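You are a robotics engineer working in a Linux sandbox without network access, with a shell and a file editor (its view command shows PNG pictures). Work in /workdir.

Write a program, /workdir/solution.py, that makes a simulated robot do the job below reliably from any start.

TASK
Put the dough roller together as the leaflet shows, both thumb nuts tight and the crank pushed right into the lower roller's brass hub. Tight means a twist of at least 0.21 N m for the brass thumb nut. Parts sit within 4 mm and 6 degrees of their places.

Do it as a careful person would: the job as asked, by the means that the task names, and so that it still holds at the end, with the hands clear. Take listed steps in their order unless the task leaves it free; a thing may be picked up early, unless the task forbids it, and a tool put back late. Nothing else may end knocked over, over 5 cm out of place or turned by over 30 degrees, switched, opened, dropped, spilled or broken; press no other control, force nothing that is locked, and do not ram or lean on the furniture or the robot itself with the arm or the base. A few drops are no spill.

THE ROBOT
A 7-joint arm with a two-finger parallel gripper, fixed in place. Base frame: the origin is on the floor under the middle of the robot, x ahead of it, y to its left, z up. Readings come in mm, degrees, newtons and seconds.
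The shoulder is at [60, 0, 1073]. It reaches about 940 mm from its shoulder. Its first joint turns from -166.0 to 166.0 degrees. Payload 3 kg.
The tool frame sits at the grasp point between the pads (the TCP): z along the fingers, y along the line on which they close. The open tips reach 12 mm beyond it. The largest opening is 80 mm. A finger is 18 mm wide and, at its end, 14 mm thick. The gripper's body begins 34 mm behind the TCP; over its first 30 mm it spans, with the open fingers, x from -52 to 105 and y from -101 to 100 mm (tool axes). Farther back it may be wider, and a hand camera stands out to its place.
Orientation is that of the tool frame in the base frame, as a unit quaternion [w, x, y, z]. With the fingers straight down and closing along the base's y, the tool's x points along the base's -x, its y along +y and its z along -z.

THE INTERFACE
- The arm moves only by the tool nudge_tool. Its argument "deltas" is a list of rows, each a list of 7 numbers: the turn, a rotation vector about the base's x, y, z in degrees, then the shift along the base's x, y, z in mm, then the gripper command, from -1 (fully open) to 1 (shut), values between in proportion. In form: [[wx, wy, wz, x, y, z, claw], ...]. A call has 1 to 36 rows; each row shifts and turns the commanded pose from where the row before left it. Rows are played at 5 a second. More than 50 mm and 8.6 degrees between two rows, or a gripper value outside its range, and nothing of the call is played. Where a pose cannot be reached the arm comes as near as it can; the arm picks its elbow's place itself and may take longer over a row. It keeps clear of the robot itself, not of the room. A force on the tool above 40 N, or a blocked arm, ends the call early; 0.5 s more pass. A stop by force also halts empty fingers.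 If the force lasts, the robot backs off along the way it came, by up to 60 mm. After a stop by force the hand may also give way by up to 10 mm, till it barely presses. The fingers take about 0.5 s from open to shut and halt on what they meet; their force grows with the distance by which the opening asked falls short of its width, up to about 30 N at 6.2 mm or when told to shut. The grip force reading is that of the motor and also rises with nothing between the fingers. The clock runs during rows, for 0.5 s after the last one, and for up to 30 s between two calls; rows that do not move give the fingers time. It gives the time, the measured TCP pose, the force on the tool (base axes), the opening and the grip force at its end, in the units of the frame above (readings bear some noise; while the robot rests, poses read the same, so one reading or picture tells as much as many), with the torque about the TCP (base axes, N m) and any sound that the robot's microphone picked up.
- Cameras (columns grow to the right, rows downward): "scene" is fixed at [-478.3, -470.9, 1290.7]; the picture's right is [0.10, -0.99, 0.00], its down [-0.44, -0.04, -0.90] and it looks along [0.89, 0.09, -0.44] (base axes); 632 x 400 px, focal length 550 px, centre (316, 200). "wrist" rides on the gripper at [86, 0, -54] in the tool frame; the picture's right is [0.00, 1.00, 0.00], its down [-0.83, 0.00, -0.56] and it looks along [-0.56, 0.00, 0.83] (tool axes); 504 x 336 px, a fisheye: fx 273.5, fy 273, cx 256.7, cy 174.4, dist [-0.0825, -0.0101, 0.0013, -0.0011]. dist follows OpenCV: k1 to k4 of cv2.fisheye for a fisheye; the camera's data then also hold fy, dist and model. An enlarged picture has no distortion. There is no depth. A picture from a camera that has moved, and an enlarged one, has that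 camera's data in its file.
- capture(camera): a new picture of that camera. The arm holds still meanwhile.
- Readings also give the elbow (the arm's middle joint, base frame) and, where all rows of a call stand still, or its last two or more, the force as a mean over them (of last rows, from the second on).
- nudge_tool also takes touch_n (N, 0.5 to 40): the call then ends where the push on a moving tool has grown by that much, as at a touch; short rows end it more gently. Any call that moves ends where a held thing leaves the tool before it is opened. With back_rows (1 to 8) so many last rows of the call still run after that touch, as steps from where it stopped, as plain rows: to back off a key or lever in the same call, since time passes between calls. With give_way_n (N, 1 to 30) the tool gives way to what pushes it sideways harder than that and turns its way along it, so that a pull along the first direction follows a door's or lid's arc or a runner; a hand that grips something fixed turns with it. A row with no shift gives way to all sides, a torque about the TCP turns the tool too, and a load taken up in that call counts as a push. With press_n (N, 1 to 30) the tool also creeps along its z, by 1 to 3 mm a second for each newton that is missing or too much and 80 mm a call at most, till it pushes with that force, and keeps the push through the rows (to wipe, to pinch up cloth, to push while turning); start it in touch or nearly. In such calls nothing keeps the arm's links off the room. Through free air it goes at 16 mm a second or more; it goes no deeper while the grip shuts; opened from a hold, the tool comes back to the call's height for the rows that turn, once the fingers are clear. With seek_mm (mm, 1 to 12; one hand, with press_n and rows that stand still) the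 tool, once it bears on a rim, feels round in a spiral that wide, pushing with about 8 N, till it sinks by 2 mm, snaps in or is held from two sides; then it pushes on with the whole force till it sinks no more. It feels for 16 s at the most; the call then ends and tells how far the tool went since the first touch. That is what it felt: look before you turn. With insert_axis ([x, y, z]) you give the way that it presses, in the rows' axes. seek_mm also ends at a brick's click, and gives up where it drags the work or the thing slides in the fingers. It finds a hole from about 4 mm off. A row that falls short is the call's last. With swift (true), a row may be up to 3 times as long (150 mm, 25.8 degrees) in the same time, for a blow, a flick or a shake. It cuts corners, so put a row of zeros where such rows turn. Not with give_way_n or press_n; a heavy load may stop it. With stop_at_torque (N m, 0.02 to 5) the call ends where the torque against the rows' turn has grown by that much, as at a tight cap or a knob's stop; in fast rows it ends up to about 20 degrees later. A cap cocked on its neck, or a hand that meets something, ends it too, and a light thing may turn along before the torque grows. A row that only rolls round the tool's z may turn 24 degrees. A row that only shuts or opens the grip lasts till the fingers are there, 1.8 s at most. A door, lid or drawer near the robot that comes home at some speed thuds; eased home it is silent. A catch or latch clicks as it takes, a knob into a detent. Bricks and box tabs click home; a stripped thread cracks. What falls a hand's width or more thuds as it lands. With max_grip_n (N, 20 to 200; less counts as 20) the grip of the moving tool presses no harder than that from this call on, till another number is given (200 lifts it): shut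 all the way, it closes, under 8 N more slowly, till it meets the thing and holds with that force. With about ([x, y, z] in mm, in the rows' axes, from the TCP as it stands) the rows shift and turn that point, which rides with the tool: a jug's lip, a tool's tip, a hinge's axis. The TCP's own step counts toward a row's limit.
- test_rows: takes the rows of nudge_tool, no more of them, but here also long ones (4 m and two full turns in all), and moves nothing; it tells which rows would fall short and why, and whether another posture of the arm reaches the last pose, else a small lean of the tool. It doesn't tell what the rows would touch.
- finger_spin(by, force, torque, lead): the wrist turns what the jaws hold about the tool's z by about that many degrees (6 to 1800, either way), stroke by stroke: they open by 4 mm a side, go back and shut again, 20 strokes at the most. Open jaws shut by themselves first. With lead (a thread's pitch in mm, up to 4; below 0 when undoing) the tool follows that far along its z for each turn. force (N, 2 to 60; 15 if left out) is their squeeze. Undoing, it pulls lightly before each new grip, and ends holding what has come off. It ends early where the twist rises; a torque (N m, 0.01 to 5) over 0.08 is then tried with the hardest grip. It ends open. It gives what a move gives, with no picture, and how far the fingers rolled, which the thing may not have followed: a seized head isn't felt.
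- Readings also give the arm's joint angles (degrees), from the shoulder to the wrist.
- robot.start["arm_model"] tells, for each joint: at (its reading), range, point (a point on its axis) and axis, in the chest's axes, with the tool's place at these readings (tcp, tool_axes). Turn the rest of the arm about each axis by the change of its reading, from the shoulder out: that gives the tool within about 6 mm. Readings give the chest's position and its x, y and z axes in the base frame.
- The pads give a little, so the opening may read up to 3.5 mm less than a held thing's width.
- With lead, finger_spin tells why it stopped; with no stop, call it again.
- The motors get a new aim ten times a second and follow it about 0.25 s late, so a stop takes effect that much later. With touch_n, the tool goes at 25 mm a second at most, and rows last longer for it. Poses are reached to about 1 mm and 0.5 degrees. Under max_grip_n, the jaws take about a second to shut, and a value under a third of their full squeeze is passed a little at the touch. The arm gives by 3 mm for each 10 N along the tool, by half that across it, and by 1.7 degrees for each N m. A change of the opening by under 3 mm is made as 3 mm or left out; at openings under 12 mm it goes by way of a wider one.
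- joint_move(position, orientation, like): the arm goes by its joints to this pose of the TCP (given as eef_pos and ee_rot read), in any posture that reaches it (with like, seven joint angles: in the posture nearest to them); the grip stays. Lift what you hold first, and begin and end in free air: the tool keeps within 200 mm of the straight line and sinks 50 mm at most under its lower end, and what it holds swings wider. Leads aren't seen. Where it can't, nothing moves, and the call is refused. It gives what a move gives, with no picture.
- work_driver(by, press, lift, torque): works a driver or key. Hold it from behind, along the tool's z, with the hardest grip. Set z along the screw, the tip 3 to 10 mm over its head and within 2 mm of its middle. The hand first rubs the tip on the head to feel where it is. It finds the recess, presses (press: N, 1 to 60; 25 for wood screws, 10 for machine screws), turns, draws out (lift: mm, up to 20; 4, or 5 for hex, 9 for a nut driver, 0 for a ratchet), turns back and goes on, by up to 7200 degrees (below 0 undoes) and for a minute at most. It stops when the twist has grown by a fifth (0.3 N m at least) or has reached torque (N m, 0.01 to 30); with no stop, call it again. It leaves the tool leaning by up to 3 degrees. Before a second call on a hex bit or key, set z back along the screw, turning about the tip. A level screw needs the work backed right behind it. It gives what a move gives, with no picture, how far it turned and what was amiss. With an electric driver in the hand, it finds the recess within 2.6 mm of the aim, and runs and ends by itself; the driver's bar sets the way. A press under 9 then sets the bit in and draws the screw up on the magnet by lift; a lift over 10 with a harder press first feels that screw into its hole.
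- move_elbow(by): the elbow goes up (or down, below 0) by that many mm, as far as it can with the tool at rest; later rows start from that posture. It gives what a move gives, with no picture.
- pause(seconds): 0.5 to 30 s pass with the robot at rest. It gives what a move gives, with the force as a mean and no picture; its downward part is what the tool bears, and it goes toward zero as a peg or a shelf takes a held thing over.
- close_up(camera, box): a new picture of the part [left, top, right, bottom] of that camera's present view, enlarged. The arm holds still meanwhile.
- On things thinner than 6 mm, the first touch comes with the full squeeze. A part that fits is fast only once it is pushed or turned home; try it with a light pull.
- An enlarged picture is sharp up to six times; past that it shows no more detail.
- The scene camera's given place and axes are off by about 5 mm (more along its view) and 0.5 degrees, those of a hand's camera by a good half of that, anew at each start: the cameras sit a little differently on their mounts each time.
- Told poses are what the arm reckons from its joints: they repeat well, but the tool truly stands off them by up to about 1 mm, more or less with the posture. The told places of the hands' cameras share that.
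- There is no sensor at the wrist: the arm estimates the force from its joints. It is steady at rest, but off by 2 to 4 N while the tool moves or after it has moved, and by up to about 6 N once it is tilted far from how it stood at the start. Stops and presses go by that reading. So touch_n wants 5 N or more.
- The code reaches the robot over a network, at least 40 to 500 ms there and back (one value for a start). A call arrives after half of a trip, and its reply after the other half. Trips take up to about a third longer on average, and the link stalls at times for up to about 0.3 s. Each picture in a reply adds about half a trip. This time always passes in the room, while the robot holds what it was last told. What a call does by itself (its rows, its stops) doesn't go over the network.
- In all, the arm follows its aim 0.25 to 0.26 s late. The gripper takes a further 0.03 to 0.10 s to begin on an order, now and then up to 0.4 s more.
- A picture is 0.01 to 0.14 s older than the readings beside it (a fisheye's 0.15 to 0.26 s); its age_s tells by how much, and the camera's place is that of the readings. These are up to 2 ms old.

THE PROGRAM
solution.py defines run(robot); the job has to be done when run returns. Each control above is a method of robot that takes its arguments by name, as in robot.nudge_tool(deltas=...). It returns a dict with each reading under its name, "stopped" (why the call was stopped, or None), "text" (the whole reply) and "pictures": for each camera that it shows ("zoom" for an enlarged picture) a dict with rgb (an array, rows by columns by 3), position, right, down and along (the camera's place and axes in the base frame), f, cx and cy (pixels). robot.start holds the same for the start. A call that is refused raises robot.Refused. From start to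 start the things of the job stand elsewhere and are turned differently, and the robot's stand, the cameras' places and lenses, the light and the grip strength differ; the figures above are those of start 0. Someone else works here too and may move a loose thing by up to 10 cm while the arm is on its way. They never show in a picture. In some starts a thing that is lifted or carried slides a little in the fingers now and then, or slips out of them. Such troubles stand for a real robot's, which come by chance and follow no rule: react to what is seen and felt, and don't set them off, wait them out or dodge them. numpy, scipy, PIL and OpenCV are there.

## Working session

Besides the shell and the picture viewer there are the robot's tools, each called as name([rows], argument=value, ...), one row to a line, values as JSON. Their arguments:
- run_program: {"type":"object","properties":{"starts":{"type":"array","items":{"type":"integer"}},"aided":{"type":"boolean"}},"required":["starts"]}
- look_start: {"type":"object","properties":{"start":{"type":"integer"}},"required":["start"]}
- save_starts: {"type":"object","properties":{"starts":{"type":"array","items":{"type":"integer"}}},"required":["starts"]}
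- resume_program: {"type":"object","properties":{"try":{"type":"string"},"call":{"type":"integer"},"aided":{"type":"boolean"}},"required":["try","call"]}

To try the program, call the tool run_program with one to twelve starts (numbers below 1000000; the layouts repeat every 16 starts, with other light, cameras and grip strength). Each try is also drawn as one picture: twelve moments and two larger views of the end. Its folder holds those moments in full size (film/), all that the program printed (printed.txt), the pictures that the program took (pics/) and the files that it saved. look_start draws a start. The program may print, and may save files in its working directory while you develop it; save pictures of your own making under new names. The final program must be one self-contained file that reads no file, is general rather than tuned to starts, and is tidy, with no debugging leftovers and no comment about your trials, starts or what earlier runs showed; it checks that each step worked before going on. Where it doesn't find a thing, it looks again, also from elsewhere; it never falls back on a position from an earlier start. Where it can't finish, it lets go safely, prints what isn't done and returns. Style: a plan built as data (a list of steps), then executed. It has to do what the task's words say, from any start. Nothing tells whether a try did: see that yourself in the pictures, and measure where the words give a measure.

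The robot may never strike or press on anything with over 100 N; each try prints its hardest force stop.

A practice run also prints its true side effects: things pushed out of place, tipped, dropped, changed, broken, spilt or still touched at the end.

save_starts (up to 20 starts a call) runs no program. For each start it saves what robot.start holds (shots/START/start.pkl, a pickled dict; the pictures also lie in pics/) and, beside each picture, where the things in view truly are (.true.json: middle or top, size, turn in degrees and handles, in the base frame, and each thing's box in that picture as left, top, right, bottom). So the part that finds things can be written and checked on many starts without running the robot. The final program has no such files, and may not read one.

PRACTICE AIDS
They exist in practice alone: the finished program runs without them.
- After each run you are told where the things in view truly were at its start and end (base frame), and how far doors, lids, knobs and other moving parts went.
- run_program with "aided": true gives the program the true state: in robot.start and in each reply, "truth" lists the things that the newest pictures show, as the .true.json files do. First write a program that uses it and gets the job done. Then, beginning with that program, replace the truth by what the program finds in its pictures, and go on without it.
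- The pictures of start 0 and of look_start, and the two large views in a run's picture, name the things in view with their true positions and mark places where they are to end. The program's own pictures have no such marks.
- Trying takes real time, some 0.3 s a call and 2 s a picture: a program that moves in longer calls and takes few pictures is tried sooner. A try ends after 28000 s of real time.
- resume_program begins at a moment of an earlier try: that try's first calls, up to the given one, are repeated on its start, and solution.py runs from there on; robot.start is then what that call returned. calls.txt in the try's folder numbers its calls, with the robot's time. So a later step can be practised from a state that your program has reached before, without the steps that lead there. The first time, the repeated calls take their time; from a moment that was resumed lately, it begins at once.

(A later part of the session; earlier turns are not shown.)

```bash
cd /workdir && cat src/20_vision.py src/30_arm.py
```

```text
# ---------------------------------------------------------------- pictures and model fitting


class View:
    """A picture with its camera. mend is the correction of the camera's told place."""

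    def __init__(self, picture, mend):
        self.rgb = np.asarray(picture["rgb"])
        self.size = np.array(self.rgb.shape[1::-1])
        self.told = shift(*picture["position"])
        left, _, right = np.linalg.svd(np.array([picture[axis] for axis in ("right", "down", "along")]).T)
        self.told[:3, :3] = left @ right
        self.mend = mend
        self.focal = np.array([picture["f"], picture.get("fy") or picture["f"]])
        self.middle = np.array([picture["cx"], picture["cy"]])
        self.dist = picture.get("dist")
        self.image = cv2.GaussianBlur(np.sqrt(self.rgb.astype(np.float32) / 255), (0, 0), 1.0)
        self.covers = []                 # (shape, pose) of the hand and what else rides with the camera
        self.tool = self.told @ inverse(MOUNT)
        self.edge_maps = {}

    @property
    def camera(self):
        return self.told @ self.mend

    @property
    def eye(self):
        return self.camera[:3, 3]

    def project(self, points, camera=None):
        local = carry(inverse(self.camera if camera is None else camera), points)
        if self.dist is None:
            return self.middle + self.focal * local[..., :2] / np.maximum(local[..., 2:], 1.0)
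        reach = np.linalg.norm(local[..., :2], axis=-1, keepdims=True) + 1e-9
        angle = np.minimum(np.arctan2(reach, local[..., 2:]), 1.4)
        bent = angle * np.polyval([*self.dist[::-1], 1], angle ** 2)
        return self.middle + self.focal * bent * local[..., :2] / reach

    def inside(self, pixels, border=6):
        return ((pixels > border) & (pixels < self.size - border)).all(-1)

    def scale(self, points):
        """Pixels per mm at these points."""
        return self.focal[0] / np.linalg.norm(points - self.eye, axis=-1)

    def silhouette(self, shape, pose, border):
        """The pixels that a shape covers, with a border of that many round it."""
        mask, share = np.zeros(self.size[::-1], np.uint8), np.arange(6)[:, None] / 6
        rims = shape.faces[:, :, None] * (1 - share) + np.roll(shape.faces, -1, 1)[:, :, None] * share
        for rim in self.project(carry(pose, rims.reshape(-1, 18, 3))).round().astype(np.int32):
            cv2.fillPoly(mask, [rim], 1)
        return cv2.dilate(mask, cv2.getStructuringElement(cv2.MORPH_ELLIPSE, (2 * border + 1,) * 2)) > 0

    def changes(self, earlier, marks):
        """The pixels that differ from an earlier picture from the same place; marks are points that both show."""
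        warp = cv2.findHomography(earlier.project(marks), self.project(marks))[0]
        before = cv2.warpPerspective(earlier.image, warp, self.size.tolist(), borderValue=(np.nan,) * 3)
        patch = np.ones((5, 5))
        excess = np.maximum(self.image - cv2.dilate(before, patch), cv2.erode(before, patch) - self.image)
        changed = (excess.max(2) > 0.035) & np.isfinite(before[..., 0])
        return cv2.morphologyEx(changed.astype(np.uint8), cv2.MORPH_OPEN, patch) > 0

    def edges(self, shape, pose, others=(), most=500):
        """The shape's edge points that this picture shows, and the edges' directions, in its own axes."""
        chosen = shape.facing(carry(inverse(pose), self.eye))
        chosen = thinned(chosen[self.inside(self.project(carry(pose, shape.points[chosen])))], 2 * most)
        for margin, group in ((-0.05, [(shape, pose)]), (1.0, self.covers), (-0.3, others)):
            for other, place in group:
                back = inverse(place)
                points = carry(back @ pose, shape.points[chosen])
                chosen = chosen[~other.hides(points, carry(back, self.eye), margin)]
        chosen = thinned(chosen, most)
        return shape.points[chosen], shape.tangents[chosen]

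    def across(self, points, tangents):
        """Where edge points lie in the picture, and the unit vectors across the edges there."""
        pixels = self.project(points)
        along = unit(self.project(points + 0.05 * tangents) - pixels)
        return pixels, along[..., ::-1] * (-1, 1)

    def nearest_edges(self, pixels, normals, reach):
        """How far along each normal the likeliest edge lies, in pixels, and how clear it is (0 to 1)."""
        offsets = np.arange(-np.ceil(reach) - 1, np.ceil(reach) + 1.1, 0.5)
        profile = 0.0
        for side in (-2, 0, 2):
            at = (pixels + side * normals[:, ::-1] * (1, -1))[:, None] + offsets[:, None] * normals[:, None]
            profile = profile + cv2.remap(self.image, at.astype(np.float32), None, cv2.INTER_LINEAR,
                                          borderMode=cv2.BORDER_REPLICATE) / 3
        change = np.linalg.norm(profile[:, 2:] - profile[:, :-2], axis=2)
        before, at, after, offsets = change[:, :-2], change[:, 1:-1], change[:, 2:], offsets[2:-2]
        merit = np.where((at > before) & (at >= after), np.sqrt(at) * np.exp(-(offsets / reach) ** 2), 0)
        best = np.arange(len(pixels)), merit.argmax(1)
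        bend = np.minimum(before[best] - 2 * at[best] + after[best], -1e-9)
        found = offsets[best[1]] + np.clip(0.25 * (before[best] - after[best]) / bend, -0.5, 0.5)
        return found, np.where(merit[best] > 0, np.clip((at[best] - 0.004) / 0.015, 0, 1), 0)

    def edginess(self, pixels, normals, reach):
        """How clear an edge with each normal lies within reach of each pixel (0 to 1), for many sets of pixels."""
        if reach not in self.edge_maps:
            right, down = (cv2.Sobel(self.image, -1, dx, 1 - dx, scale=1 / 8) for dx in (1, 0))
            change = [np.linalg.norm(right * np.cos(a) + down * np.sin(a), axis=2) for a in np.arange(8) * np.pi / 8]
            disc = cv2.getStructuringElement(cv2.MORPH_ELLIPSE, (2 * reach - 1,) * 2)
            clear = [np.tanh(np.maximum(change[k] - 1.5 * change[k - 4] - 0.002, 0) / 0.015) for k in range(8)]
            self.edge_maps[reach] = np.array([cv2.GaussianBlur(cv2.dilate(one.astype(np.float32), disc), (0, 0),
                                                               0.5 * reach) for one in clear])
        way = np.rint(np.arctan2(normals[:, 1], normals[:, 0]) * 8 / np.pi).astype(int) % 8
        columns, rows = (np.clip(pixels[:, k] + 0.5, 0, self.size[k] - 1).astype(np.int32) for k in (0, 1))
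        return self.edge_maps[reach].take((way * self.size[1] + rows) * self.size[0] + columns)


@dataclass
class Fit:
    pose: np.ndarray
    support: float                       # the share of the model's edge points that lie on an edge of the picture
    count: int                           # how many edge points were in view


def fit(shape, pose, views, slack, reaches=(3, 2, 1.2, 0.7, 0.5), others=(), pivot=None, mend_slack=None):
    """Moves the pose till the shape's edges lie on those of the pictures.

    slack is the expected error of the pose along and about the pivot's axes (by default its own).
    With mend_slack the cameras' common correction is fitted too.
    """
    pivot = pose if pivot is None else pivot
    slack = np.r_[slack, np.zeros(6) if mend_slack is None else mend_slack]
    free = np.flatnonzero(slack)
    state, rest, mend = np.zeros(12), inverse(pivot) @ pose, views[0].mend.copy()

    def placed(values):
        return pivot @ nudged(values[:6]) @ rest

    def misses(values):
        here, mended = placed(values), mend @ nudged(values[6:])
        return np.concatenate([((view.project(carry(here, points), view.told @ mended) - seen) * normals).sum(1)
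                               for view, points, seen, normals in matches])

    support, count = 0.0, 0
    for reach in reaches:
        matches, weights, grains = [], [], []
        here = placed(state)
        for view in views:
            points, tangents = view.edges(shape, here, others)
            if len(points) > 5:
                pixels, normals = view.across(carry(here, points), tangents @ here[:3, :3].T)
                scale = view.scale(carry(here, points))
                found, clear = view.nearest_edges(pixels, normals, max(2.0, reach * np.median(scale)))
                matches.append((view, points, pixels + found[:, None] * normals, normals / scale[:, None]))
                weights.append(clear)
                grains.append(1 / scale)
        if not matches:
            return Fit(pose, 0.0, 0)
        weights, grains, miss = np.concatenate(weights), np.concatenate(grains), misses(state)
        slopes = np.array([(misses(state + 0.01 * np.eye(12)[k]) - miss) / 0.01 for k in free]).T
        change, left = np.zeros(len(free)), miss
        width = np.maximum(0.35 * reach, 0.6 * grains)
        for _ in range(8):
            pull = weights / (1 + (left / width) ** 2) / width ** 2 / 12
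            change = -np.linalg.solve(slopes.T @ (slopes * pull[:, None]) + np.diag(slack[free] ** -2.0),
                                      slopes.T @ (pull * miss) + state[free] / slack[free] ** 2)
            left = miss + slopes @ change
        state[free] += change
        if mend_slack is not None:
            views[0].mend[:] = mend @ nudged(state[6:])
        support, count = np.mean(weights * (abs(left) < np.maximum(0.4, grains))), len(left)
    return Fit(placed(state), support, count)


def lattice(spans, step):
    """All points of a grid round zero that reaches as far as the spans."""
    axes = [step * np.arange(-(span // step), span // step + 1) for span in spans]
    return np.array(np.meshgrid(*axes)).reshape(len(axes), -1).T


def locate(shape, pose, views, spans, others=(), pivot=None, step=1.0, tries=3):
    """Finds a shape that may be off its pose by the spans, along and about the pivot's axes.

    The default pivot is the shape's middle with the base's axes. The likeliest poses of a grid are fitted.
    """
    pivot = shift(*carry(pose, shape.middle)) if pivot is None else pivot
    spans, rest = np.array(spans, float), inverse(pivot) @ pose
    offsets = lattice(spans[:3], step) @ pivot[:3, :3].T
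    guesses = []
    for angles in lattice(spans[3:], np.degrees(2 * step / shape.radius)):
        turned = pivot @ turn(angles * (X + Y)) @ turn(angles * Z) @ rest
        scores = []
        for view in views:
            points, tangents = view.edges(shape, turned, others, most=150)
            if len(points) > 5:
                points = carry(turned, points)
                pixels, normals = view.across(points, tangents @ turned[:3, :3].T)
                slopes = (view.project(points + np.eye(3)[:, None]) - pixels).transpose(0, 2, 1).reshape(3, -1)
                shifted = (offsets @ slopes).reshape(len(offsets), 2, -1) + pixels.T
                reach = max(1, round(0.6 * step * view.scale(pivot[:3, 3])))
                scores.append(view.edginess(shifted, normals, reach))
        if scores:
            scores = np.hstack(scores).mean(1)
            guesses += [(scores[k], shift(*offsets[k]) @ turned) for k in np.argsort(-scores)[:12]]
    starts = []
    for _, guess in sorted(guesses, key=lambda one: -one[0]):
        corners = carry(guess, shape.corners)
        if len(starts) < tries and all(abs(corners - carry(one, shape.corners)).max() > 2.5 * step for one in starts):
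            starts.append(guess)
    reaches = [reach for reach in (6, 4, 2.5, 1.6, 1.0, 0.7, 0.5, 0.5) if reach < 2 * step]
    fits = [fit(shape, start, views, np.minimum(spans / 2, 5), reaches, others, pivot) for start in starts]
    return max(fits, key=lambda one: one.support, default=Fit(pose, 0.0, 0))

# ---------------------------------------------------------------- the arm and its camera

OPEN = 80.0
ARM_RADIUS, REACH = 52.0, 980.0


def lean(tool):
    """The angle between the fingers and straight down."""
    return np.degrees(np.arctan2(np.hypot(*tool[:2, 2]), -tool[2, 2]))


def attitude(tool):
    """Splits a tool's orientation into its yaw and its tilt (a level rotation vector)."""
    tilt = lean(tool) * unit(np.cross(-Z, tool[:3, 2]))
    return heading(-(turn(-tilt) @ tool)[:3, 0]), tilt


class Arm:
    def __init__(self, robot):
        self.robot = robot
        self.claw = -1.0
        self.mend = np.eye(4)
        self.lens = View(robot.start["pictures"]["wrist"], self.mend)
        self.note(robot.start)
        model = robot.start["arm_model"]
        self.home, self.home_pose, self.limits = np.array(model["at"]), self.pose, np.array(model["range"])
        self.pivots = np.array(model["point"]) + robot.start["chest position"]
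        self.axes = unit(np.array(model["axis"]))
        self.shoulder = self.pivots[0]

    def note(self, reply, meant=None):
        """Takes in a reply. aim follows the commanded pose, drawn a little towards the measured one."""
        self.reply = reply
        w, x, y, z = reply["ee_rot"]
        self.pose = shift(*reply["eef_pos"])
        self.pose[:3, :3] = Rotation.from_quat([x, y, z, w]).as_matrix()
        self.gap = reply["finger_gap"]
        self.swivel = abs(reply["joint angles"][2])      # how far the elbow has drifted aside
        self.aim = self.pose
        if meant is not None and not reply["stopped"]:
            angle, offset = step_between(meant, self.pose)
            if np.linalg.norm(offset) < 1.5 and np.linalg.norm(angle) < 0.7:
                self.aim = stepped(meant, 0.25 * angle, 0.25 * offset)
        return reply

    def rows(self, start, goals, mm=45.0, degrees=8.0):
        rows = []
        for goal in goals:
            angle, offset = step_between(start, goal)
            count = int(max(1, np.ceil(np.linalg.norm(offset) / mm), np.ceil(np.linalg.norm(angle) / degrees)))
            rows += [[*map(float, np.r_[angle, offset] / count), self.claw]] * count
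            start = goal
        return rows

    def play(self, rows, **options):
        """Plays rows in as many calls as it takes; tells why they were stopped, if they were."""
        for first in range(0, len(rows), 36):
            part, meant = rows[first:first + 36], self.aim
            for row in part:
                meant = stepped(meant, row[:3], row[3:6])
            if stopped := self.note(self.robot.nudge_tool(deltas=part, **options), meant)["stopped"]:
                return stopped
        return None

    def still(self, count=1):
        return [[0.0] * 6 + [self.claw]] * count

    def go(self, *goals, mm=45.0, degrees=8.0, **options):
        return self.play(self.rows(self.aim, goals, mm, degrees), **options)

    def settle(self, goal, mm=0.3, axes=(X, Y), tries=4):
        """In free air: goes to the goal, then shifts on till the measured place is right along these axes."""
        self.go(goal)
        if apart(self.pose, goal)[1] > 0.6:
            self.go(goal)
        for _ in range(tries):
            miss = np.array(axes) @ (goal[:3, 3] - self.pose[:3, 3])
            if not mm < np.linalg.norm(miss) < 3:
                break
            self.go(shift(*(0.8 * miss @ np.array(axes))) @ self.aim)

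    def open_to(self, width, **options):
        self.claw = float(np.clip(1 - 2 * width / OPEN, -1, 1))
        self.play(self.still(2), **options)

    def polar(self, pose):
        """Radius, bearing and height of the TCP, the yaw that the wrist can take there, and the tilt."""
        offset = pose[:3, 3] - self.shoulder
        bearing = heading(offset)
        yaw, tilt = attitude(pose)
        return np.array([np.hypot(*offset[:2]), bearing, pose[2, 3], wrapped(yaw - bearing, 45), *tilt[:2]])

    def arc(self, start, goal):
        """Poses that lead round the shoulder from start to goal, turning the wrist the way that it can."""
        a, b = self.polar(start), self.polar(goal)
        length = np.linalg.norm((b - a)[:3] * (1, np.radians(max(a[0], b[0])), 1))
        angle = abs(b[1] + b[3] - a[1] - a[3]) + np.linalg.norm(b[4:] - a[4:])
        poses = []
        for radius, bearing, z, yaw, *tilt in np.linspace(a, b, int(max(length / 44, angle / 7.9)) + 2)[1:]:
            x, y, _ = self.shoulder + carry(turn(bearing * Z), radius * X)
            poses.append(shift(x, y, z) @ turn([*tilt, 0]) @ downward(bearing + yaw))
        return poses

    def links(self, angles):
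        """The joints' points and axes, and the tool's pose, at these joint angles."""
        moved, pivots, axes = np.eye(4), [], []
        for pivot, axis, change in zip(self.pivots, self.axes, angles - self.home):
            pivots.append(carry(moved, pivot))
            axes.append(moved[:3, :3] @ axis)
            joint = turn(change * axis)
            joint[:3, 3] = pivot - joint[:3, :3] @ pivot
            moved = moved @ joint
        return np.array(pivots), np.array(axes), moved @ self.home_pose

    def solve(self, goal):
        """The joint angles, with the elbow up, that come nearest to a pose."""
        _, bearing, _, yaw, _, _ = self.polar(goal)
        angles, ease = np.array([bearing, 20, 0, 125, 0, 40, -yaw]), np.array([1, 1, 0.3, 1, 0.6, 1, 1])
        for _ in range(12):
            pivots, axes, pose = self.links(angles)
            angle, offset = step_between(pose, goal)
            miss = np.r_[offset / 8, angle]
            if np.linalg.norm(miss) < 0.1:
                break
            slopes = np.hstack([np.radians(np.cross(axes, pose[:3, 3] - pivots)) / 8, axes]).T * ease
            change = ease * (slopes.T @ np.linalg.solve(slopes @ slopes.T + 1e-3 * np.eye(6), miss))
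            angles = angles + change * min(1, 25 / abs(change).max())
        return angles

    def posture(self, goal):
        """The degrees that the joints have to spare at a pose (below zero if it is out of reach),
        and the middles of balls that hold the wrist and the forearm."""
        angles = self.solve(goal)
        pivots, axes, pose = self.links(angles)
        spare = min((angles - self.limits[:, 0]).min(), (self.limits[:, 1] - angles).min(), angles[3] - 40,
                    100 - abs(angles[4]), max(angles[5], 8))
        middles = [pivots[5] + along * (pivots[3] - pivots[5]) + aside * axes[5]
                   for along in (0, 0.15, 0.3, 0.5) for aside in (-80, -40, 0, 40, 80)]
        return spare if np.less(apart(pose, goal), (2.4, 0.3)).all() else -1.0, np.array(middles)

    def centre_elbow(self):
        """In free air: takes up the posture with the elbow up at the present pose."""
        self.note(self.robot.joint_move(position=self.reply["eef_pos"], orientation=self.reply["ee_rot"],
                                        like=self.solve(self.pose).tolist()))

    def look(self, points=None, border=5.0):
        """A wrist picture: the whole view, or an enlarged one that holds these points and a border round them."""
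        if points is None:
            picture = self.robot.capture(camera="wrist")["pictures"]["wrist"]
        else:
            points = np.vstack([points + border * way for way in (X, -X, Y, -Y, Z, -Z)])
            pixels = self.lens.project(points, self.pose @ MOUNT @ self.mend)
            low = np.clip(pixels.min(0) - 4, 0, self.lens.size - 24)
            high = np.clip(pixels.max(0) + 4, low + 24, self.lens.size)
            reply = self.robot.close_up(camera="wrist", box=[int(v) for v in (*low, *high)])
            picture = reply["pictures"]["zoom"]
        view = View(picture, self.mend)
        view.covers = [(fingers_shape(round(self.gap)), view.tool)]
        return view


def aimed(target, yaw, pitch, distance):
    """The tool pose whose camera looks straight at the target from that far."""
    camera = downward(yaw, pitch) @ MOUNT
    camera[:3, 3] = target - distance * camera[:3, 2]
    return camera @ inverse(MOUNT)
```

```bash
cd /workdir && cat src/35_survey.py src/40_world.py
```

```text
# ---------------------------------------------------------------- finding things by their colours

TABLE, WOOD, GREEN, PALE, BRASS, BLACK, RED, TAKEN = range(8)
# log(red / green), log(green / blue) and log(brightness) as against the table's, then their spreads
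TINTS = np.array([(0, 0, 0, 0.07, 0.05, 0.4), (-0.19, 0.28, 0.15, 0.08, 0.09, 0.4), (-0.82, 0.04, -0.2, 0.16, 0.1, 0.4),
                  (-0.37, -0.04, 0.35, 0.08, 0.06, 0.28), (-0.12, 0.85, -0.1, 0.15, 0.22, 0.5),
                  (-0.38, -0.11, -0.48, 0.09, 0.05, 0.22), (0.42, 0, 0, 0.12, 0.07, 0.4)], np.float32)
TABLE_TINT = (0.45, 0.15)
SMALL = 35.0                             # the colours of a thing with a smaller radius don't tell how it is turned


def colours_of(rgb):
    """For each pixel, how likely each of the colours is."""
    red, green, blue = np.log(cv2.GaussianBlur(rgb.astype(np.float32), (0, 0), 0.8) + 6).transpose(2, 0, 1)
    tints = np.dstack([red - green, green - blue, (red + green + blue) / 3])
    table = np.array([*TABLE_TINT, 4.6])
    for window in (0.14, 0.1, 0.07, 0.05):
        chosen = tints[(abs(tints[..., :2] - table[:2]) < window).all(2)]
        table = np.median(chosen, axis=0) if len(chosen) > 1500 else table
    misfit = ((((tints - table)[:, :, None] - TINTS[:, :3]) / TINTS[:, 3:]) ** 2).sum(3)
    odds = (1 + misfit / 6) ** -5
    odds = np.dstack([odds, np.full(red.shape, 1e-3)])
    return (odds / odds.sum(2, keepdims=True)).astype(np.float32)


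def take_out(colours, pixels):
    colours[pixels] = 0.3 * colours[pixels].sum(1, keepdims=True) * np.eye(8)[TAKEN]


def places_within(corners, step, margin=0.0):
    """The points of a level grid that lie inside a convex outline."""
    places = lattice(np.ptp(corners, axis=0) / 2, step) + (corners.min(0) + corners.max(0)) / 2
    sides = ConvexHull(corners).equations
    return places[(places @ sides[:, :2].T + sides[:, 2]).max(1) < -margin]


class Survey:
    """Pictures of the table, in which one thing after another is found and then blanked out."""

    def __init__(self, views, table, shoulder):
        self.views, self.table = views, table
        self.colours = [colours_of(view.rgb) for view in views]
        for view, colours in zip(views, self.colours):
            rows, columns = np.indices(colours.shape[:2])
            if view.dist is not None:
                rim = np.hypot(columns - view.middle[0], rows - view.middle[1]) > 0.93 * view.focal[0]
                colours[rim | (rows > 0.88 * len(rows))] = 0
            colours[view.silhouette(*view.covers[0], 8)] = 0
            colours[[0, -1]] = colours[:, [0, -1]] = 0
        cells = lattice((1000, 1000), 10) + shoulder[:2]
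        mask = self.share(self.at_height(cells)[:, None], [TABLE]).reshape(201, 201) > 0.6
        _, labels, sizes, _ = cv2.connectedComponentsWithStats(cv2.erode(mask.astype(np.uint8), None))
        top = cells[labels.ravel() == 1 + sizes[1:, -1].argmax()] if mask.sum() > 400 else cells
        self.ground, self.shoulder = top[ConvexHull(top).vertices], shoulder

    def at_height(self, places):
        return np.insert(places, 2, self.table, axis=-1)

    def share(self, points, colours):
        """For each set of points, the share that the pictures show in one of these colours. Near views count more."""
        found, seen = 0.0, 0.0
        for view, shown in zip(self.views, self.colours):
            columns, rows = np.moveaxis(np.clip(view.project(points) + 0.5, 0, view.size - 1).astype(int), -1, 0)
            mean = shown[rows, columns].mean(1) * view.scale(points.mean(1))[:, None] ** 3
            found, seen = found + mean[:, colours].sum(1), seen + mean.sum(1)
        return found / (seen + 0.03)

    def blank(self, thing):
        """Takes a found thing out of the pictures."""
        own = [colour for colour, _ in thing.kind.looks]
        others = ~np.isin(range(8), own) & (TABLE not in own)
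        for view, shown in zip(self.views, self.colours):
            covered = view.silhouette(thing.shape, thing.pose, 2)
            kept = shown * others
            # Another colour only counts as something else in front of the thing where it fills a patch.
            patch = cv2.morphologyEx(kept.sum(2), cv2.MORPH_OPEN, np.ones((7, 7))) > 0.6
            take_out(shown, covered & ~patch)

    def keep_changes(self, earlier, marks):
        """Takes all out of the pictures that looks as it did in these earlier ones."""
        for view, old, shown in zip(self.views, earlier, self.colours):
            take_out(shown, ~view.changes(old, marks))

    def guesses(self, kind, rest):
        """Up to three poses, in this rest, at which a kind's colours match, as (score, pose), the best first."""
        colours, shape = [colour for colour, _ in kind.looks], kind.shape
        middle = carry(rest, kind.looks[0][1]).mean(0)
        rest, step = shift(*(-middle * (1, 1, 0))) @ rest, np.clip(shape.radius / 12, 4, 10)
        main = carry(rest, kind.looks[0][1])
        footprint, ways = carry(rest, shape.corners), ring(2, (0, 0), 1, 0, 8)
        footprint[:, 2] = footprint[:, 2].min()
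        rim = footprint[(footprint @ ways.T).argmax(0)] + 8 * ways
        rim = np.vstack([rim, (rim + np.roll(rim, 1, 0)) / 2])
        places = self.at_height(places_within(self.ground, step, -20 if kind.grasps else shape.radius / 3 - 10))
        places = places[np.linalg.norm(places - self.shoulder, axis=1) < REACH + shape.radius]
        showing = places[self.share(places[:, None] + middle[2] * Z, colours[:1]) > 0.25]
        hollow = np.linalg.norm(main[:, :2], axis=1).min()
        places = places[KDTree(showing).query(places, distance_upper_bound=hollow + 1)[0] < np.inf]
        yaws = np.arange(0, 360, np.degrees(2 * step / shape.radius)) if shape.radius > SMALL else (0, 45)
        rows = [np.zeros((0, 5))]
        for yaw in yaws if len(places) else ():
            turned = turn(yaw * Z)
            rough = self.share(places[:, None] + carry(turned, thinned(main, 6)), colours[:1])
            chosen = places[np.argsort(-rough)[:400]]
            if TABLE in colours:
                rough *= self.share(places[:, None] + carry(turned @ rest, kind.looks[-1][1][::3]), [TABLE])
                chosen = places[np.argsort(-rough)[:100]]
            inside = [self.share(chosen[:, None] + carry(turned @ rest, points), [colour])
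                      for colour, points in kind.looks]
            outside = self.share(chosen[:, None] + carry(turned, rim), colours[:1]) * (TABLE not in colours)
            scores = np.prod(inside, axis=0) ** (1 / len(inside)) * (1 - 0.8 * outside)
            rows.append(np.c_[scores, np.full(len(chosen), yaw), chosen][scores > 0.35])
        rows, found = np.vstack(rows), []
        while len(rows) and len(found) < 3:
            score, yaw, *place = rows[rows[:, 0].argmax()]
            found.append((score, shift(*place) @ turn(yaw * Z) @ rest))
            rows = rows[np.linalg.norm(rows[:, 2:] - place, axis=1) > 15 + shape.radius / 4]
        return found



# ---------------------------------------------------------------- the things and the room between them

SAME = np.eye(4)
HALF_TURNS = (SAME, turn(180 * Z))
PITCHES = (0, 4, -4, 8, -8, 12, -12, 16, -16, 24, 32, 42)


@dataclass
class Grasp:
    cost: float
    pose: np.ndarray                     # of the tool, in the part's axes
    width: float                         # the jaws' gap when they hold


def grasps(width, places, yaws, best=0, rolls=(0,), cost=0):
    """Grasps from above, each with a cost that grows with its lean from the best pitch."""
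    return [Grasp(cost + (abs(pitch - best) + abs(wrapped(roll, 0, 180))) / 8,
                  shift(*place) @ turn(roll * X) @ downward(yaw, pitch), width)
            for place in places for yaw in yaws for pitch in PITCHES for roll in rolls]


def tilts(width, half, height, yaws):
    """Slanting grasps that turn a toppled part up by a quarter turn; the last quarter costs least.

    half is half the part's length across the jaws.
    """
    low = 21.0                           # a slanting hand needs its TCP this far over the table
    ways = ((5, 55, 1, low), (5, -35, -1, low), (8, 145, 1, height - low), (8, -125, -1, height - low))
    return [Grasp(cost, turn(yaw * Z) @ shift(side * (low - half), 0, z) @ downward(0, pitch), width)
            for yaw in yaws for cost, pitch, side, z in ways]


def pinches(shape, rest):
    """Shallow grasps that only serve to move a small part, lying in this rest, out of a tight place."""
    points, found = carry(rest, shape.wire), []
    top = (*carry(rest, shape.middle)[:2], points[:, 2].max() + TIP - 9)
    for yaw, pitch, aside in box(range(0, 360, 90), (0, 25, -25), (0, 8, -8)):
        tool = shift(*top) @ downward(yaw) @ shift(aside) @ turn(pitch * Y)
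        x, y, z = carry(inverse(tool), points).T
        y = y[(abs(x) < 6) & (z < TIP - 2)]
        if len(y):
            tool = tool @ shift(y=(y.min() + y.max()) / 2)
            found.append(Grasp(12 + abs(pitch) / 12 + abs(aside) / 4, inverse(rest) @ tool, np.ptp(y)))
    return found


def dots(xs, ys, zs, counts):
    """A grid of points between these limits."""
    return box(*(np.linspace(*ends, count) for ends, count in zip((xs, ys, zs), counts)))


def level(half_x, half_y, z, counts):
    return dots((-half_x, half_x), (-half_y, half_y), (z, z), (*counts, 1))


@dataclass(eq=False)
class Kind:
    name: str
    shape: Shape
    looks: list                          # (colour, points in the shape's axes that show it)
    count: int = 1
    grasps: list = ()
    twins: tuple = HALF_TURNS            # the turns that make no difference to its seat
    play: tuple = (10, 1.5, 8, 1, 16, 1)  # how far it may have slid in the jaws, in the tool's axes
    rests: tuple = (SAME,)               # how it can lie on the table, the right way up first
    lying: tuple = ()                    # for each rest, the edges that show clearly, where these are not all
    extras: list = ()                    # further grasps, to stand it up or move it

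    @property
    def small(self):
        return self.shape.radius < SMALL

    @cached_property
    def ways_aside(self):
        """All grasps by which it can be moved to another place on the table."""
        rests = [rest @ spin for rest in self.rests for spin in HALF_TURNS[:1 + (abs(rest[2, 2]) < 0.5)]]
        more = [grasp for rest in rests if self.small for grasp in pinches(self.shape, rest)]
        return sorted([*self.grasps, *self.extras, *more], key=lambda grasp: grasp.cost)

    @property
    def spins(self):
        """The twins that turn it about its own z."""
        return [twin for twin in self.twins if twin[2, 2] > 0.999]

    def seen(self, pose):
        """The shape to look for when it lies loose at this pose."""
        pairs = zip(self.rests, self.lying)
        return min(pairs, key=lambda pair: abs(pair[0][2, 2] - pose[2, 2]))[1] if self.lying else self.shape


ROLLS = (0, 10, -10, 20, -20, 30, -30)
ALONG, ACROSS, ROUND = (0, 180), (90, -90), range(0, 360, 30)
FIXTURES = ("frame", "leaflet")
CRADLE_LIFT = 5.2                        # the cradle holds the rollers this far off the table
ON_SIDE = (shift(z=12.5) @ turn(90 * Y), shift(z=15.9) @ turn(90 * X))
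HANDLE_GRASPS = grasps(15.0, box((52,), (CRANK_THROW,), (5, 7)), ALONG)
BOARD = np.outer((10, 45), (0, 0.55, 1))[:, None]
BARREL_LOOKS = (PALE, level(64, 9, 6, (7, 2)))
KINDS = {kind.name: kind for kind in (
    Kind("frame", FRAME,
         [(WOOD, level(104, 67, 22, (6, 4))), (GREEN, dots((-85, 85), (-24, 24), (45, 145), (2, 2, 4)))]),
    Kind("leaflet", LEAFLET,
         [(PALE, np.vstack(level(180, 0, 0, (9, 1)) + BOARD)), (PALE, np.vstack(level(200, 0, 0, (2, 1)) + BOARD)),
          (TABLE, level(200, 0, 0, (7, 1)) - 12 * Y), (TABLE, level(225, 12, 0, (2, 3)))], twins=(SAME,)),
    Kind("bridge plate", PLATE, [(GREEN, level(90, 29, 6, (7, 3)))], grasps=grasps(13.8, [(0, 0, 21)], ALONG)),
    Kind("cradle", CRADLE, [(WOOD, box((-88, -80, 80, 88), (-60, -52, -16, 0, 16, 52, 60), (24,)))]),
    Kind("drive roller", DRIVE, [BARREL_LOOKS, (BRASS, level(8, 4, 0, (3, 2)) + 112 * X)],
         grasps=grasps(44.4, [(0, 0, 3)], ALONG, 16, ROLLS) + grasps(44.4, [(26, 0, 3)], ALONG, 4, ROLLS, cost=2),
         twins=tuple(turn(roll * X) for roll in ROLLS), rests=(shift(z=BARREL),), lying=(DRIVE_ENDS,)),
    Kind("flour pan", PAN, [(PALE, level(70, 51, 12, (6, 4)))],
         grasps=grasps(2.5, box((0,), (-53.7, 53.7), (19,)), ALONG)
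         + grasps(2.5, box((-25, 25), (-53.7, 53.7), (19,)), ALONG, cost=1.5)
         + grasps(2.5, box((-72.7, 72.7), (0,), (19,)), ACROSS, cost=2), play=(8, 0.4, 5, 0.6, 8, 0.6),
         extras=grasps(2.5, box((-55, 55), (-53.7, 53.7), (19,)), ALONG, cost=5)
         + grasps(2.5, box((-72.7, 72.7), (-35, 35), (19,)), ACROSS, cost=5)),
    Kind("plain roller", PLAIN, [BARREL_LOOKS, (PALE, box((-94, -82, 82, 94), (0,), (2,)))],
         grasps=grasps(44.4, [(0, 0, 3)], ALONG, 8, ROLLS),
         twins=tuple(turn(roll * X) @ half for roll in ROLLS for half in HALF_TURNS),
         rests=(shift(z=BARREL),), lying=(PLAIN_ENDS,)),
    Kind("crank", CRANK,
         [(RED, level(18, 3, 0, (5, 2)) + (58, CRANK_THROW, 0)),
          (PALE, np.vstack([box((5, 14, 23), (0,), (0,)), box((32,), (0, 12, 24, 36), (0,))]))],
         grasps=HANDLE_GRASPS + grasps(15.0, box((52,), (CRANK_THROW,), (-5, -7)), ALONG, rolls=(180,))
         + grasps(4.2, [(32.1, 27, 6)], ACROSS, cost=2) + grasps(4.2, [(32.1, 27, -6)], ACROSS, rolls=(180,), cost=2),
         twins=tuple(turn(roll * X) for roll in range(0, 360, 90)), play=(8, 1.5, 6, 14, 10, 1),
         rests=(shift(z=8), shift(z=8) @ turn(180 * X))),
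    Kind("bearing block", BLOCK, [(PALE, dots((-8, 8), (-9, 9), (6, 40), (2, 2, 4)))], count=4,
         grasps=grasps(24.8, [(0, 0, 42)], ACROSS) + grasps(23.7, [(0, 0, 47)], ALONG, cost=2),
         rests=(SAME, *ON_SIDE, shift(z=46.4) @ turn(180 * Y)),
         extras=tilts(24.8, 15.9, 46.4, ACROSS) + tilts(31.5, 12.5, 46.4, ALONG)),
    Kind("pressure pad", PAD, [(BLACK, dots((-8, 8), (-9, 9), (4, 13), (3, 3, 2)))], count=2,
         grasps=grasps(24.2, [(0, 0, 21)], ACROSS) + grasps(31.5, box((-9, 9), (0,), (16,)), ALONG, cost=2),
         rests=(SAME, *ON_SIDE), extras=tilts(24.2, 15.9, 15.7, ACROSS) + tilts(31.5, 12.5, 15.7, ALONG)),
    Kind("thumb nut", NUT, [(BRASS, ring(2, (0, 0), 9, 14, 10))], count=2, grasps=grasps(28.8, [(0, 0, 16)], ROUND),
         twins=tuple(turn(yaw * Z) for yaw in ROUND), play=(8, 1.5, 6, 1, 16, 0),
         rests=(SAME, shift(z=14.3) @ turn(90 * Y), shift(z=16.8) @ turn(180 * Y)),
         lying=(NUT, NUT_SIDE, NUT_UNDER), extras=tilts(28.8, 14.3, 16.8, ROUND)),
)}


@dataclass(eq=False)
class Thing:
    kind: Kind
    pose: np.ndarray
    doubt: float = 3.0                   # how far off its pose may be
    seat: np.ndarray = None              # its place in the frame's axes, once it sits there
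    stray: bool = False                  # it lies on the frame, but not in a seat
< truncated lines 271-301 >
...eight of the loose parts
    MARGIN = 12.0                        # and keeps this far from all else

    def all(self, name):
        return [thing for thing in self.things if thing.kind.name == name]

    def loose(self, name):
        """The parts of that name to be fitted next: one that lies on the frame comes first, a vague one last."""
        things = [thing for thing in self.all(name) if thing.seat is None]
        return [one for one in things if one.stray] or [one for one in things if one.doubt < VAGUE] or things

    @property
    def frame(self):
        return self.all("frame")[0]

    @property
    def built(self):
        return [thing for thing in self.things if thing.seat is not None]

    def move_frame(self, pose):
        self.frame.pose = pose
        for thing in self.built:
            thing.pose = pose @ thing.seat

    def near(self, place, but=None, reach=200):
        """(shape, pose) of the things that may hide something at this place."""
        return [(thing.shape, thing.pose) for thing in self.things
                if thing is not but and np.linalg.norm(thing.middle - place) < thing.shape.radius + reach]

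    def clashes(self, thing):
        """Whether a thing would reach deep into another one."""
        return any(other.shape.gap_to(thing.shape, inverse(other.pose) @ thing.pose) < -7
                   for other in self.things if other is not thing)

    def room(self, bodies, things=None, floor=0.0):
        """The least room between these (shape, pose) and the things or the table."""
        least = FAR
        for shape, pose in bodies:
            corners = carry(pose, shape.corners)
            low, high = corners.min(0), corners.max(0)
            least = min(least, low[2] - self.table - floor)
            for thing in self.things if things is None else things:
                other = carry(thing.pose, thing.shape.corners)
                if np.maximum(other.min(0) - high, low - other.max(0)).max() - thing.doubt < least:
                    least = min(least, thing.shape.gap_to(shape, inverse(thing.pose) @ pose) - thing.doubt)
        return least

    def hand_room(self, tool, gap, things=None, floor=0.0):
        return self.room([(HAND, tool), (fingers_shape(round(gap)), tool)], things, floor)

    def spare(self, tool):
        """The degrees that the joints have to spare at a pose; below zero where the arm can't be."""
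        spare, middles = self.arm.posture(tool)
        rooms = [thing.shape.distance(carry(inverse(thing.pose), middles)).min() - thing.doubt - ARM_RADIUS
                 for thing in self.things if thing.shape.radius > 100]
        return min([spare] + rooms)

    def leg(self, pose, height, pull):
        """Poses that lead up from a pose to a height, eased towards a handier posture where a joint's range ends."""
        poses, inward = [pose], unit((self.arm.shoulder - pose[:3, 3]) * (1, 1, 0))
        while poses[-1][2, 3] < height - 0.1:
            pose = shift(z=min(35, height - pose[2, 3])) @ pose
            for _ in range(8):
                if self.arm.posture(pose)[0] > 2:
                    break
                radius, _, _, yaw, _, _ = self.arm.polar(pose)
                pose = stepped(pose, -3 * int((yaw - 45) / 130) * Z, 10 * np.sign(radius - 500) * inward)
            poses.append(pose)
        return poses + [shift(*(part * inward)) @ pose for part in range(40, pull + 1, 40)]

    def riding_room(self, tool, load, floor=0.0):
        """The room round the hand and its load, which is (shape, pose in the hand) or None."""
        riders = [(HAND, SAME), (fingers_shape(round(self.arm.gap)), SAME)] + ([load] if load else [])
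        return self.room([(shape, tool @ pose) for shape, pose in riders], floor=floor)

    def clear(self, poses, load, margin, floor=0.0):
        between = (stepped(one, *(share * part for part in step_between(one, other)))
                   for one, other in zip(poses, poses[1:]) for share in (1 / 3, 2 / 3))
        return all(self.riding_room(pose, load, floor) > margin for pose in chain(poses, between)) \
            and all(self.spare(pose) > 0 for pose in poses)

    def low_way(self, goal, load):
        """As much of the way to a goal as a load can be carried just over the loose parts."""
        start = self.arm.aim
        bottom = min(carry(start @ load[1], load[0].corners)[:, 2].min(), start[2, 3] - TIP)
        way = [shift(z=self.table + self.CRUISE + 8 - bottom) @ start]
        if not -10 < way[0][2, 3] - start[2, 3] < 40:
            return []
        for pose in self.arm.arc(way[0], shift(z=way[0][2, 3] - goal[2, 3]) @ goal):
            if not self.clear([way[-1], pose], load, self.MARGIN) or self.room([(HAND, pose)], [self.frame]) < 20:
                break
            way.append(pose)
        return way if len(way) > 1 else []

    def route(self, goal, load):
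        """The lowest clear way to a goal: up, round the shoulder and down; None if there is none."""
        start = self.arm.aim
        ends = min(self.riding_room(start, load), self.riding_room(goal, load), 4.0) - 2.0
        if max(apart(start, goal)) < 15 and ends > 0:
            return [goal]
        lowest = max(start[2, 3], goal[2, 3])
        ways = [(rise + 1.5 * pull, rise, pull) for rise in range(0, 330, 22) for pull in (0, 40, 80, 160)]
        for _, rise, pull in sorted(ways):
            if lowest + rise < self.table + 420 or rise == 0:
                up, down = self.leg(start, lowest + rise, pull), self.leg(goal, lowest + rise, pull)
                across = self.arm.arc(up[-1], down[-1])
                if self.clear(up[-1:] + across, load, self.MARGIN, self.CRUISE - self.MARGIN) \
                        and self.clear(up[1:], load, ends) and self.clear(down[1:], load, ends):
                    return up[1:] + up[-1:] + across + down[::-1]
        return None

    def viewpoint(self, points, yaw, pitch, distance, but=None, swing=180):
        """The clear tool pose, near to a wished one, from which the camera sees these points best."""
        middle, best, limit = (points.min(0) + points.max(0)) / 2, None, np.inf
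        others = self.near(middle, but)
        wishes = lattice((swing, 40, 20), 20) * (1, 0.6, 2) + (0, 0, 40)
        costs = abs(wishes) @ (1 / 120, 1 / 40, 1 / 80)
        for k in np.argsort(costs):
            tool = aimed(middle, *(wishes[k] + (yaw, pitch, distance)))
            if costs[k] < limit and self.hand_room(tool, self.arm.gap, floor=self.CRUISE - 20) > self.MARGIN + 3:
                hidden = np.zeros(len(points), bool)
                for other, place in others:
                    hidden |= other.hides(carry(inverse(place), points), (inverse(place) @ tool @ MOUNT)[:3, 3], -0.3)
                if costs[k] + 4 * hidden.mean() < limit and self.spare(tool) > 4:
                    best, limit = tool, costs[k] + 4 * hidden.mean()
        if best is None:
            raise Trouble("no place to look from")
        return best

    def above(self, tool):
        """Where the hand stops for a look on its way down to a grasp."""
        return shift(z=max(48, self.table + self.CRUISE + TIP + 10 - tool[2, 3])) @ tool

    def taking(self, thing, grasp, without=None):
        """(cost, opening) of a grasp on a thing where it lies, or None if the hand doesn't get there."""
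        tool = thing.pose @ grasp.pose
        others = [other for other in self.things if other not in (thing, without)]
        if lean(tool) > MOST_LEAN:
            return None
        for lift in (shift(z=z) for z in range(10, 170, 15) if thing.stray):
            load = self.room([(thing.shape, lift @ thing.pose)], others)
            if min(self.hand_room(lift @ tool, grasp.width + 10, others), load + 2) < 0:
                return None
        for cost, slack in ((0, 16), (1, 10)):
            opening = grasp.width + slack
            room = self.hand_room(tool, opening, others, -FAR)
            if room > 1 + cost and self.hand_room(tool, opening, [replace(thing, doubt=1.0)]) > 0.9:
                spare = min(self.spare(tool), self.spare(self.above(tool)))
                return (cost + max(0, 6 - room) / 2 + max(0, 15 - spare) / 5, opening) if spare > 2 else None
        return None

    def placing(self, step, grasp, limit=np.inf, twins=None):
        """(cost, seat in the frame's axes, the distance from it at which the hand has to let go), or None."""
        kind, frame, best, opening = KINDS[step.part], self.frame, None, grasp.width + 7
        fitted = [frame] + self.built
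        around = [thing for thing in self.things if thing not in fitted and thing.kind is not kind]
        way = frame.pose[:3, :3] @ step.way
        shorts = np.arange(0, step.drop + 0.1, 1.0)
        tools = [(frame.pose @ step.seat @ twin @ grasp.pose, twin) for twin in twins or kind.twins]
        costs = [abs(tool[2, 1]) * 6 + abs(self.arm.polar(tool)[3] - 45) / 200 for tool, _ in tools]

        def free(tool):
            return self.room([(HAND, tool)], fitted) > 1 and self.hand_room(tool, opening, fitted) > 0

        for k in np.argsort(costs):
            tool, twin = tools[k]
            if costs[k] > limit or lean(tool) > 50:
                continue
            first = bisect_left(shorts, True, key=lambda distance: free(shift(*(distance * way)) @ tool))
            if first < len(shorts):
                ends = [shift(*(distance * way)) @ tool for distance in (shorts[first], step.hover)]
                room = min(self.hand_room(end, opening, around) for end in ends)
                room = min(room, self.room([(kind.shape, ends[1] @ inverse(grasp.pose))], around))
                room = min([room] + [self.hand_room(shift(z=z) @ ends[1], opening, fitted) - 2 for z in (0, 30, 60)])
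                spare = min(self.spare(end) for end in ends)
                cost = costs[k] + shorts[first] / 2 + max(0, 6 - room) / 2 + max(0, 15 - spare) / 5
                if room > 0 and spare > 2 and cost < limit:
                    best, limit = (cost, step.seat @ twin, shorts[first]), cost
        return best

    def crank_fits(self, roll):
        """Whether the hand can put the crank into a socket that is turned by this angle, once all else is built."""
        things = [thing for thing in self.things if not thing.kind.grasps]
        things += [Thing(KINDS[step.part], self.frame.pose @ step.seat, 0.3, step.seat)
                   for step in PLAN[:-1] if step.part]
        steps = (replace(PLAN[-1], seat=PLAN[-1].seat @ turn((roll + more) * X)) for more in (-3, 3))
        return all(any(replace(self, things=things).placing(step, grasp) for grasp in HANDLE_GRASPS) for step in steps)

    def crank_choices(self, back=0.0):
        """For how many of the socket's rolls the crank can be put in, with the frame drawn back that far."""
        frame = replace(self.frame, pose=self.frame.pose @ shift(-back))
        world = replace(self, things=[frame if thing is self.frame else thing for thing in self.things])
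        return sum(world.crank_fits(roll) for roll in SOCKET_ROLLS)

    def choose(self, step):
        """The best (thing, grasp, opening) that leads straight to a step's seat, or None."""
        best, limit = None, np.inf
        for grasp in sorted(KINDS[step.part].grasps, key=lambda one: one.cost):
            takings = [(self.taking(thing, grasp), thing) for thing in self.loose(step.part) if grasp.cost < limit]
            takings = [(grasp.cost + taking[0], taking[1], thing) for taking, thing in takings if taking]
            if takings:
                cost, opening, thing = min(takings, key=lambda one: one[0])
                placing = self.placing(step, grasp, limit - cost)
                if placing:
                    best, limit = (thing, grasp, opening), cost + placing[0]
        return best

    def spot(self, part, grasp):
        """A free pose on the table at which a part can be put down from this grasp and taken anew, or None."""
        kind, others = part.kind, [thing for thing in self.things if thing is not part]
        places = np.insert(places_within(self.ground, 35, kind.shape.radius + 40), 2, self.table, axis=1)
        free = np.array([thing.shape.distance(carry(inverse(thing.pose), places + 10 * Z)) for thing in others])
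        tall = np.array([thing.kind.name == "leaflet" for thing in others])
        radii = np.linalg.norm((places - self.arm.shoulder)[:, :2], axis=1)
        merit = np.minimum((free - 100 * tall[:, None]).min(0), 125) - abs(radii - 520) / 6 \
            - np.linalg.norm(places - self.frame.middle, axis=1) / 20
        fitting = (free.min(0) > 0.75 * kind.shape.radius + 15) & (radii < 800)
        places = places[fitting][np.argsort(-merit[fitting])[:16]]
        for rest in kind.rests:
            onward = kind.grasps[:1] if rest is kind.rests[0] else [one for one in kind.extras if one.cost < grasp.cost]
            rest = min((rest @ spin for spin in kind.spins), key=lambda one: lean(one @ grasp.pose))
            if abs((rest @ grasp.pose)[2, 1]) > 0.3 or lean(rest @ grasp.pose) > MOST_LEAN:
                continue
            for limit, place in product((0.5, np.inf), places):
                things = [Thing(kind, shift(*place) @ turn(yaw * Z) @ rest) for yaw in ROUND]
                for thing in sorted(things, key=lambda one: abs(self.arm.polar(one.pose @ grasp.pose)[3] - 45)):
                    roomy = self.room([(kind.shape, thing.pose)], others, -FAR) > 20
                    takings = (self.taking(thing, one, part) for one in (grasp, *onward))
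                    easy = (taking is not None and taking[0] < limit for taking in takings)
                    if roomy and next(easy) and (not onward or any(easy)):
                        return thing.pose
        return None

    def way_aside(self, things):
        """(thing, grasp, opening) for the first of these things that can be moved to a free spot, or None."""
        for thing in things:
            takings = [(self.taking(thing, grasp), grasp) for grasp in thing.kind.ways_aside]
            takings = [(grasp.cost + taking[0], grasp, taking[1]) for taking, grasp in takings if taking]
            for _, grasp, opening in sorted(takings, key=lambda one: one[0])[:6]:
                if self.spot(thing, grasp) is not None:
                    return thing, grasp, opening
        return None

    def choose_aside(self, step):
        """The way to move a step's part to where it can be taken, or else to move what is in its way."""
        parts = self.loose(step.part)
        hindrances = (other for other in self.things for part in parts
                      if other.seat is None and other.kind.grasps and other is not part
                      and np.linalg.norm(other.middle - part.middle) < 200
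                      and any(self.taking(part, grasp, other) for grasp in part.kind.ways_aside))
        return self.way_aside(chain(parts, hindrances))
```

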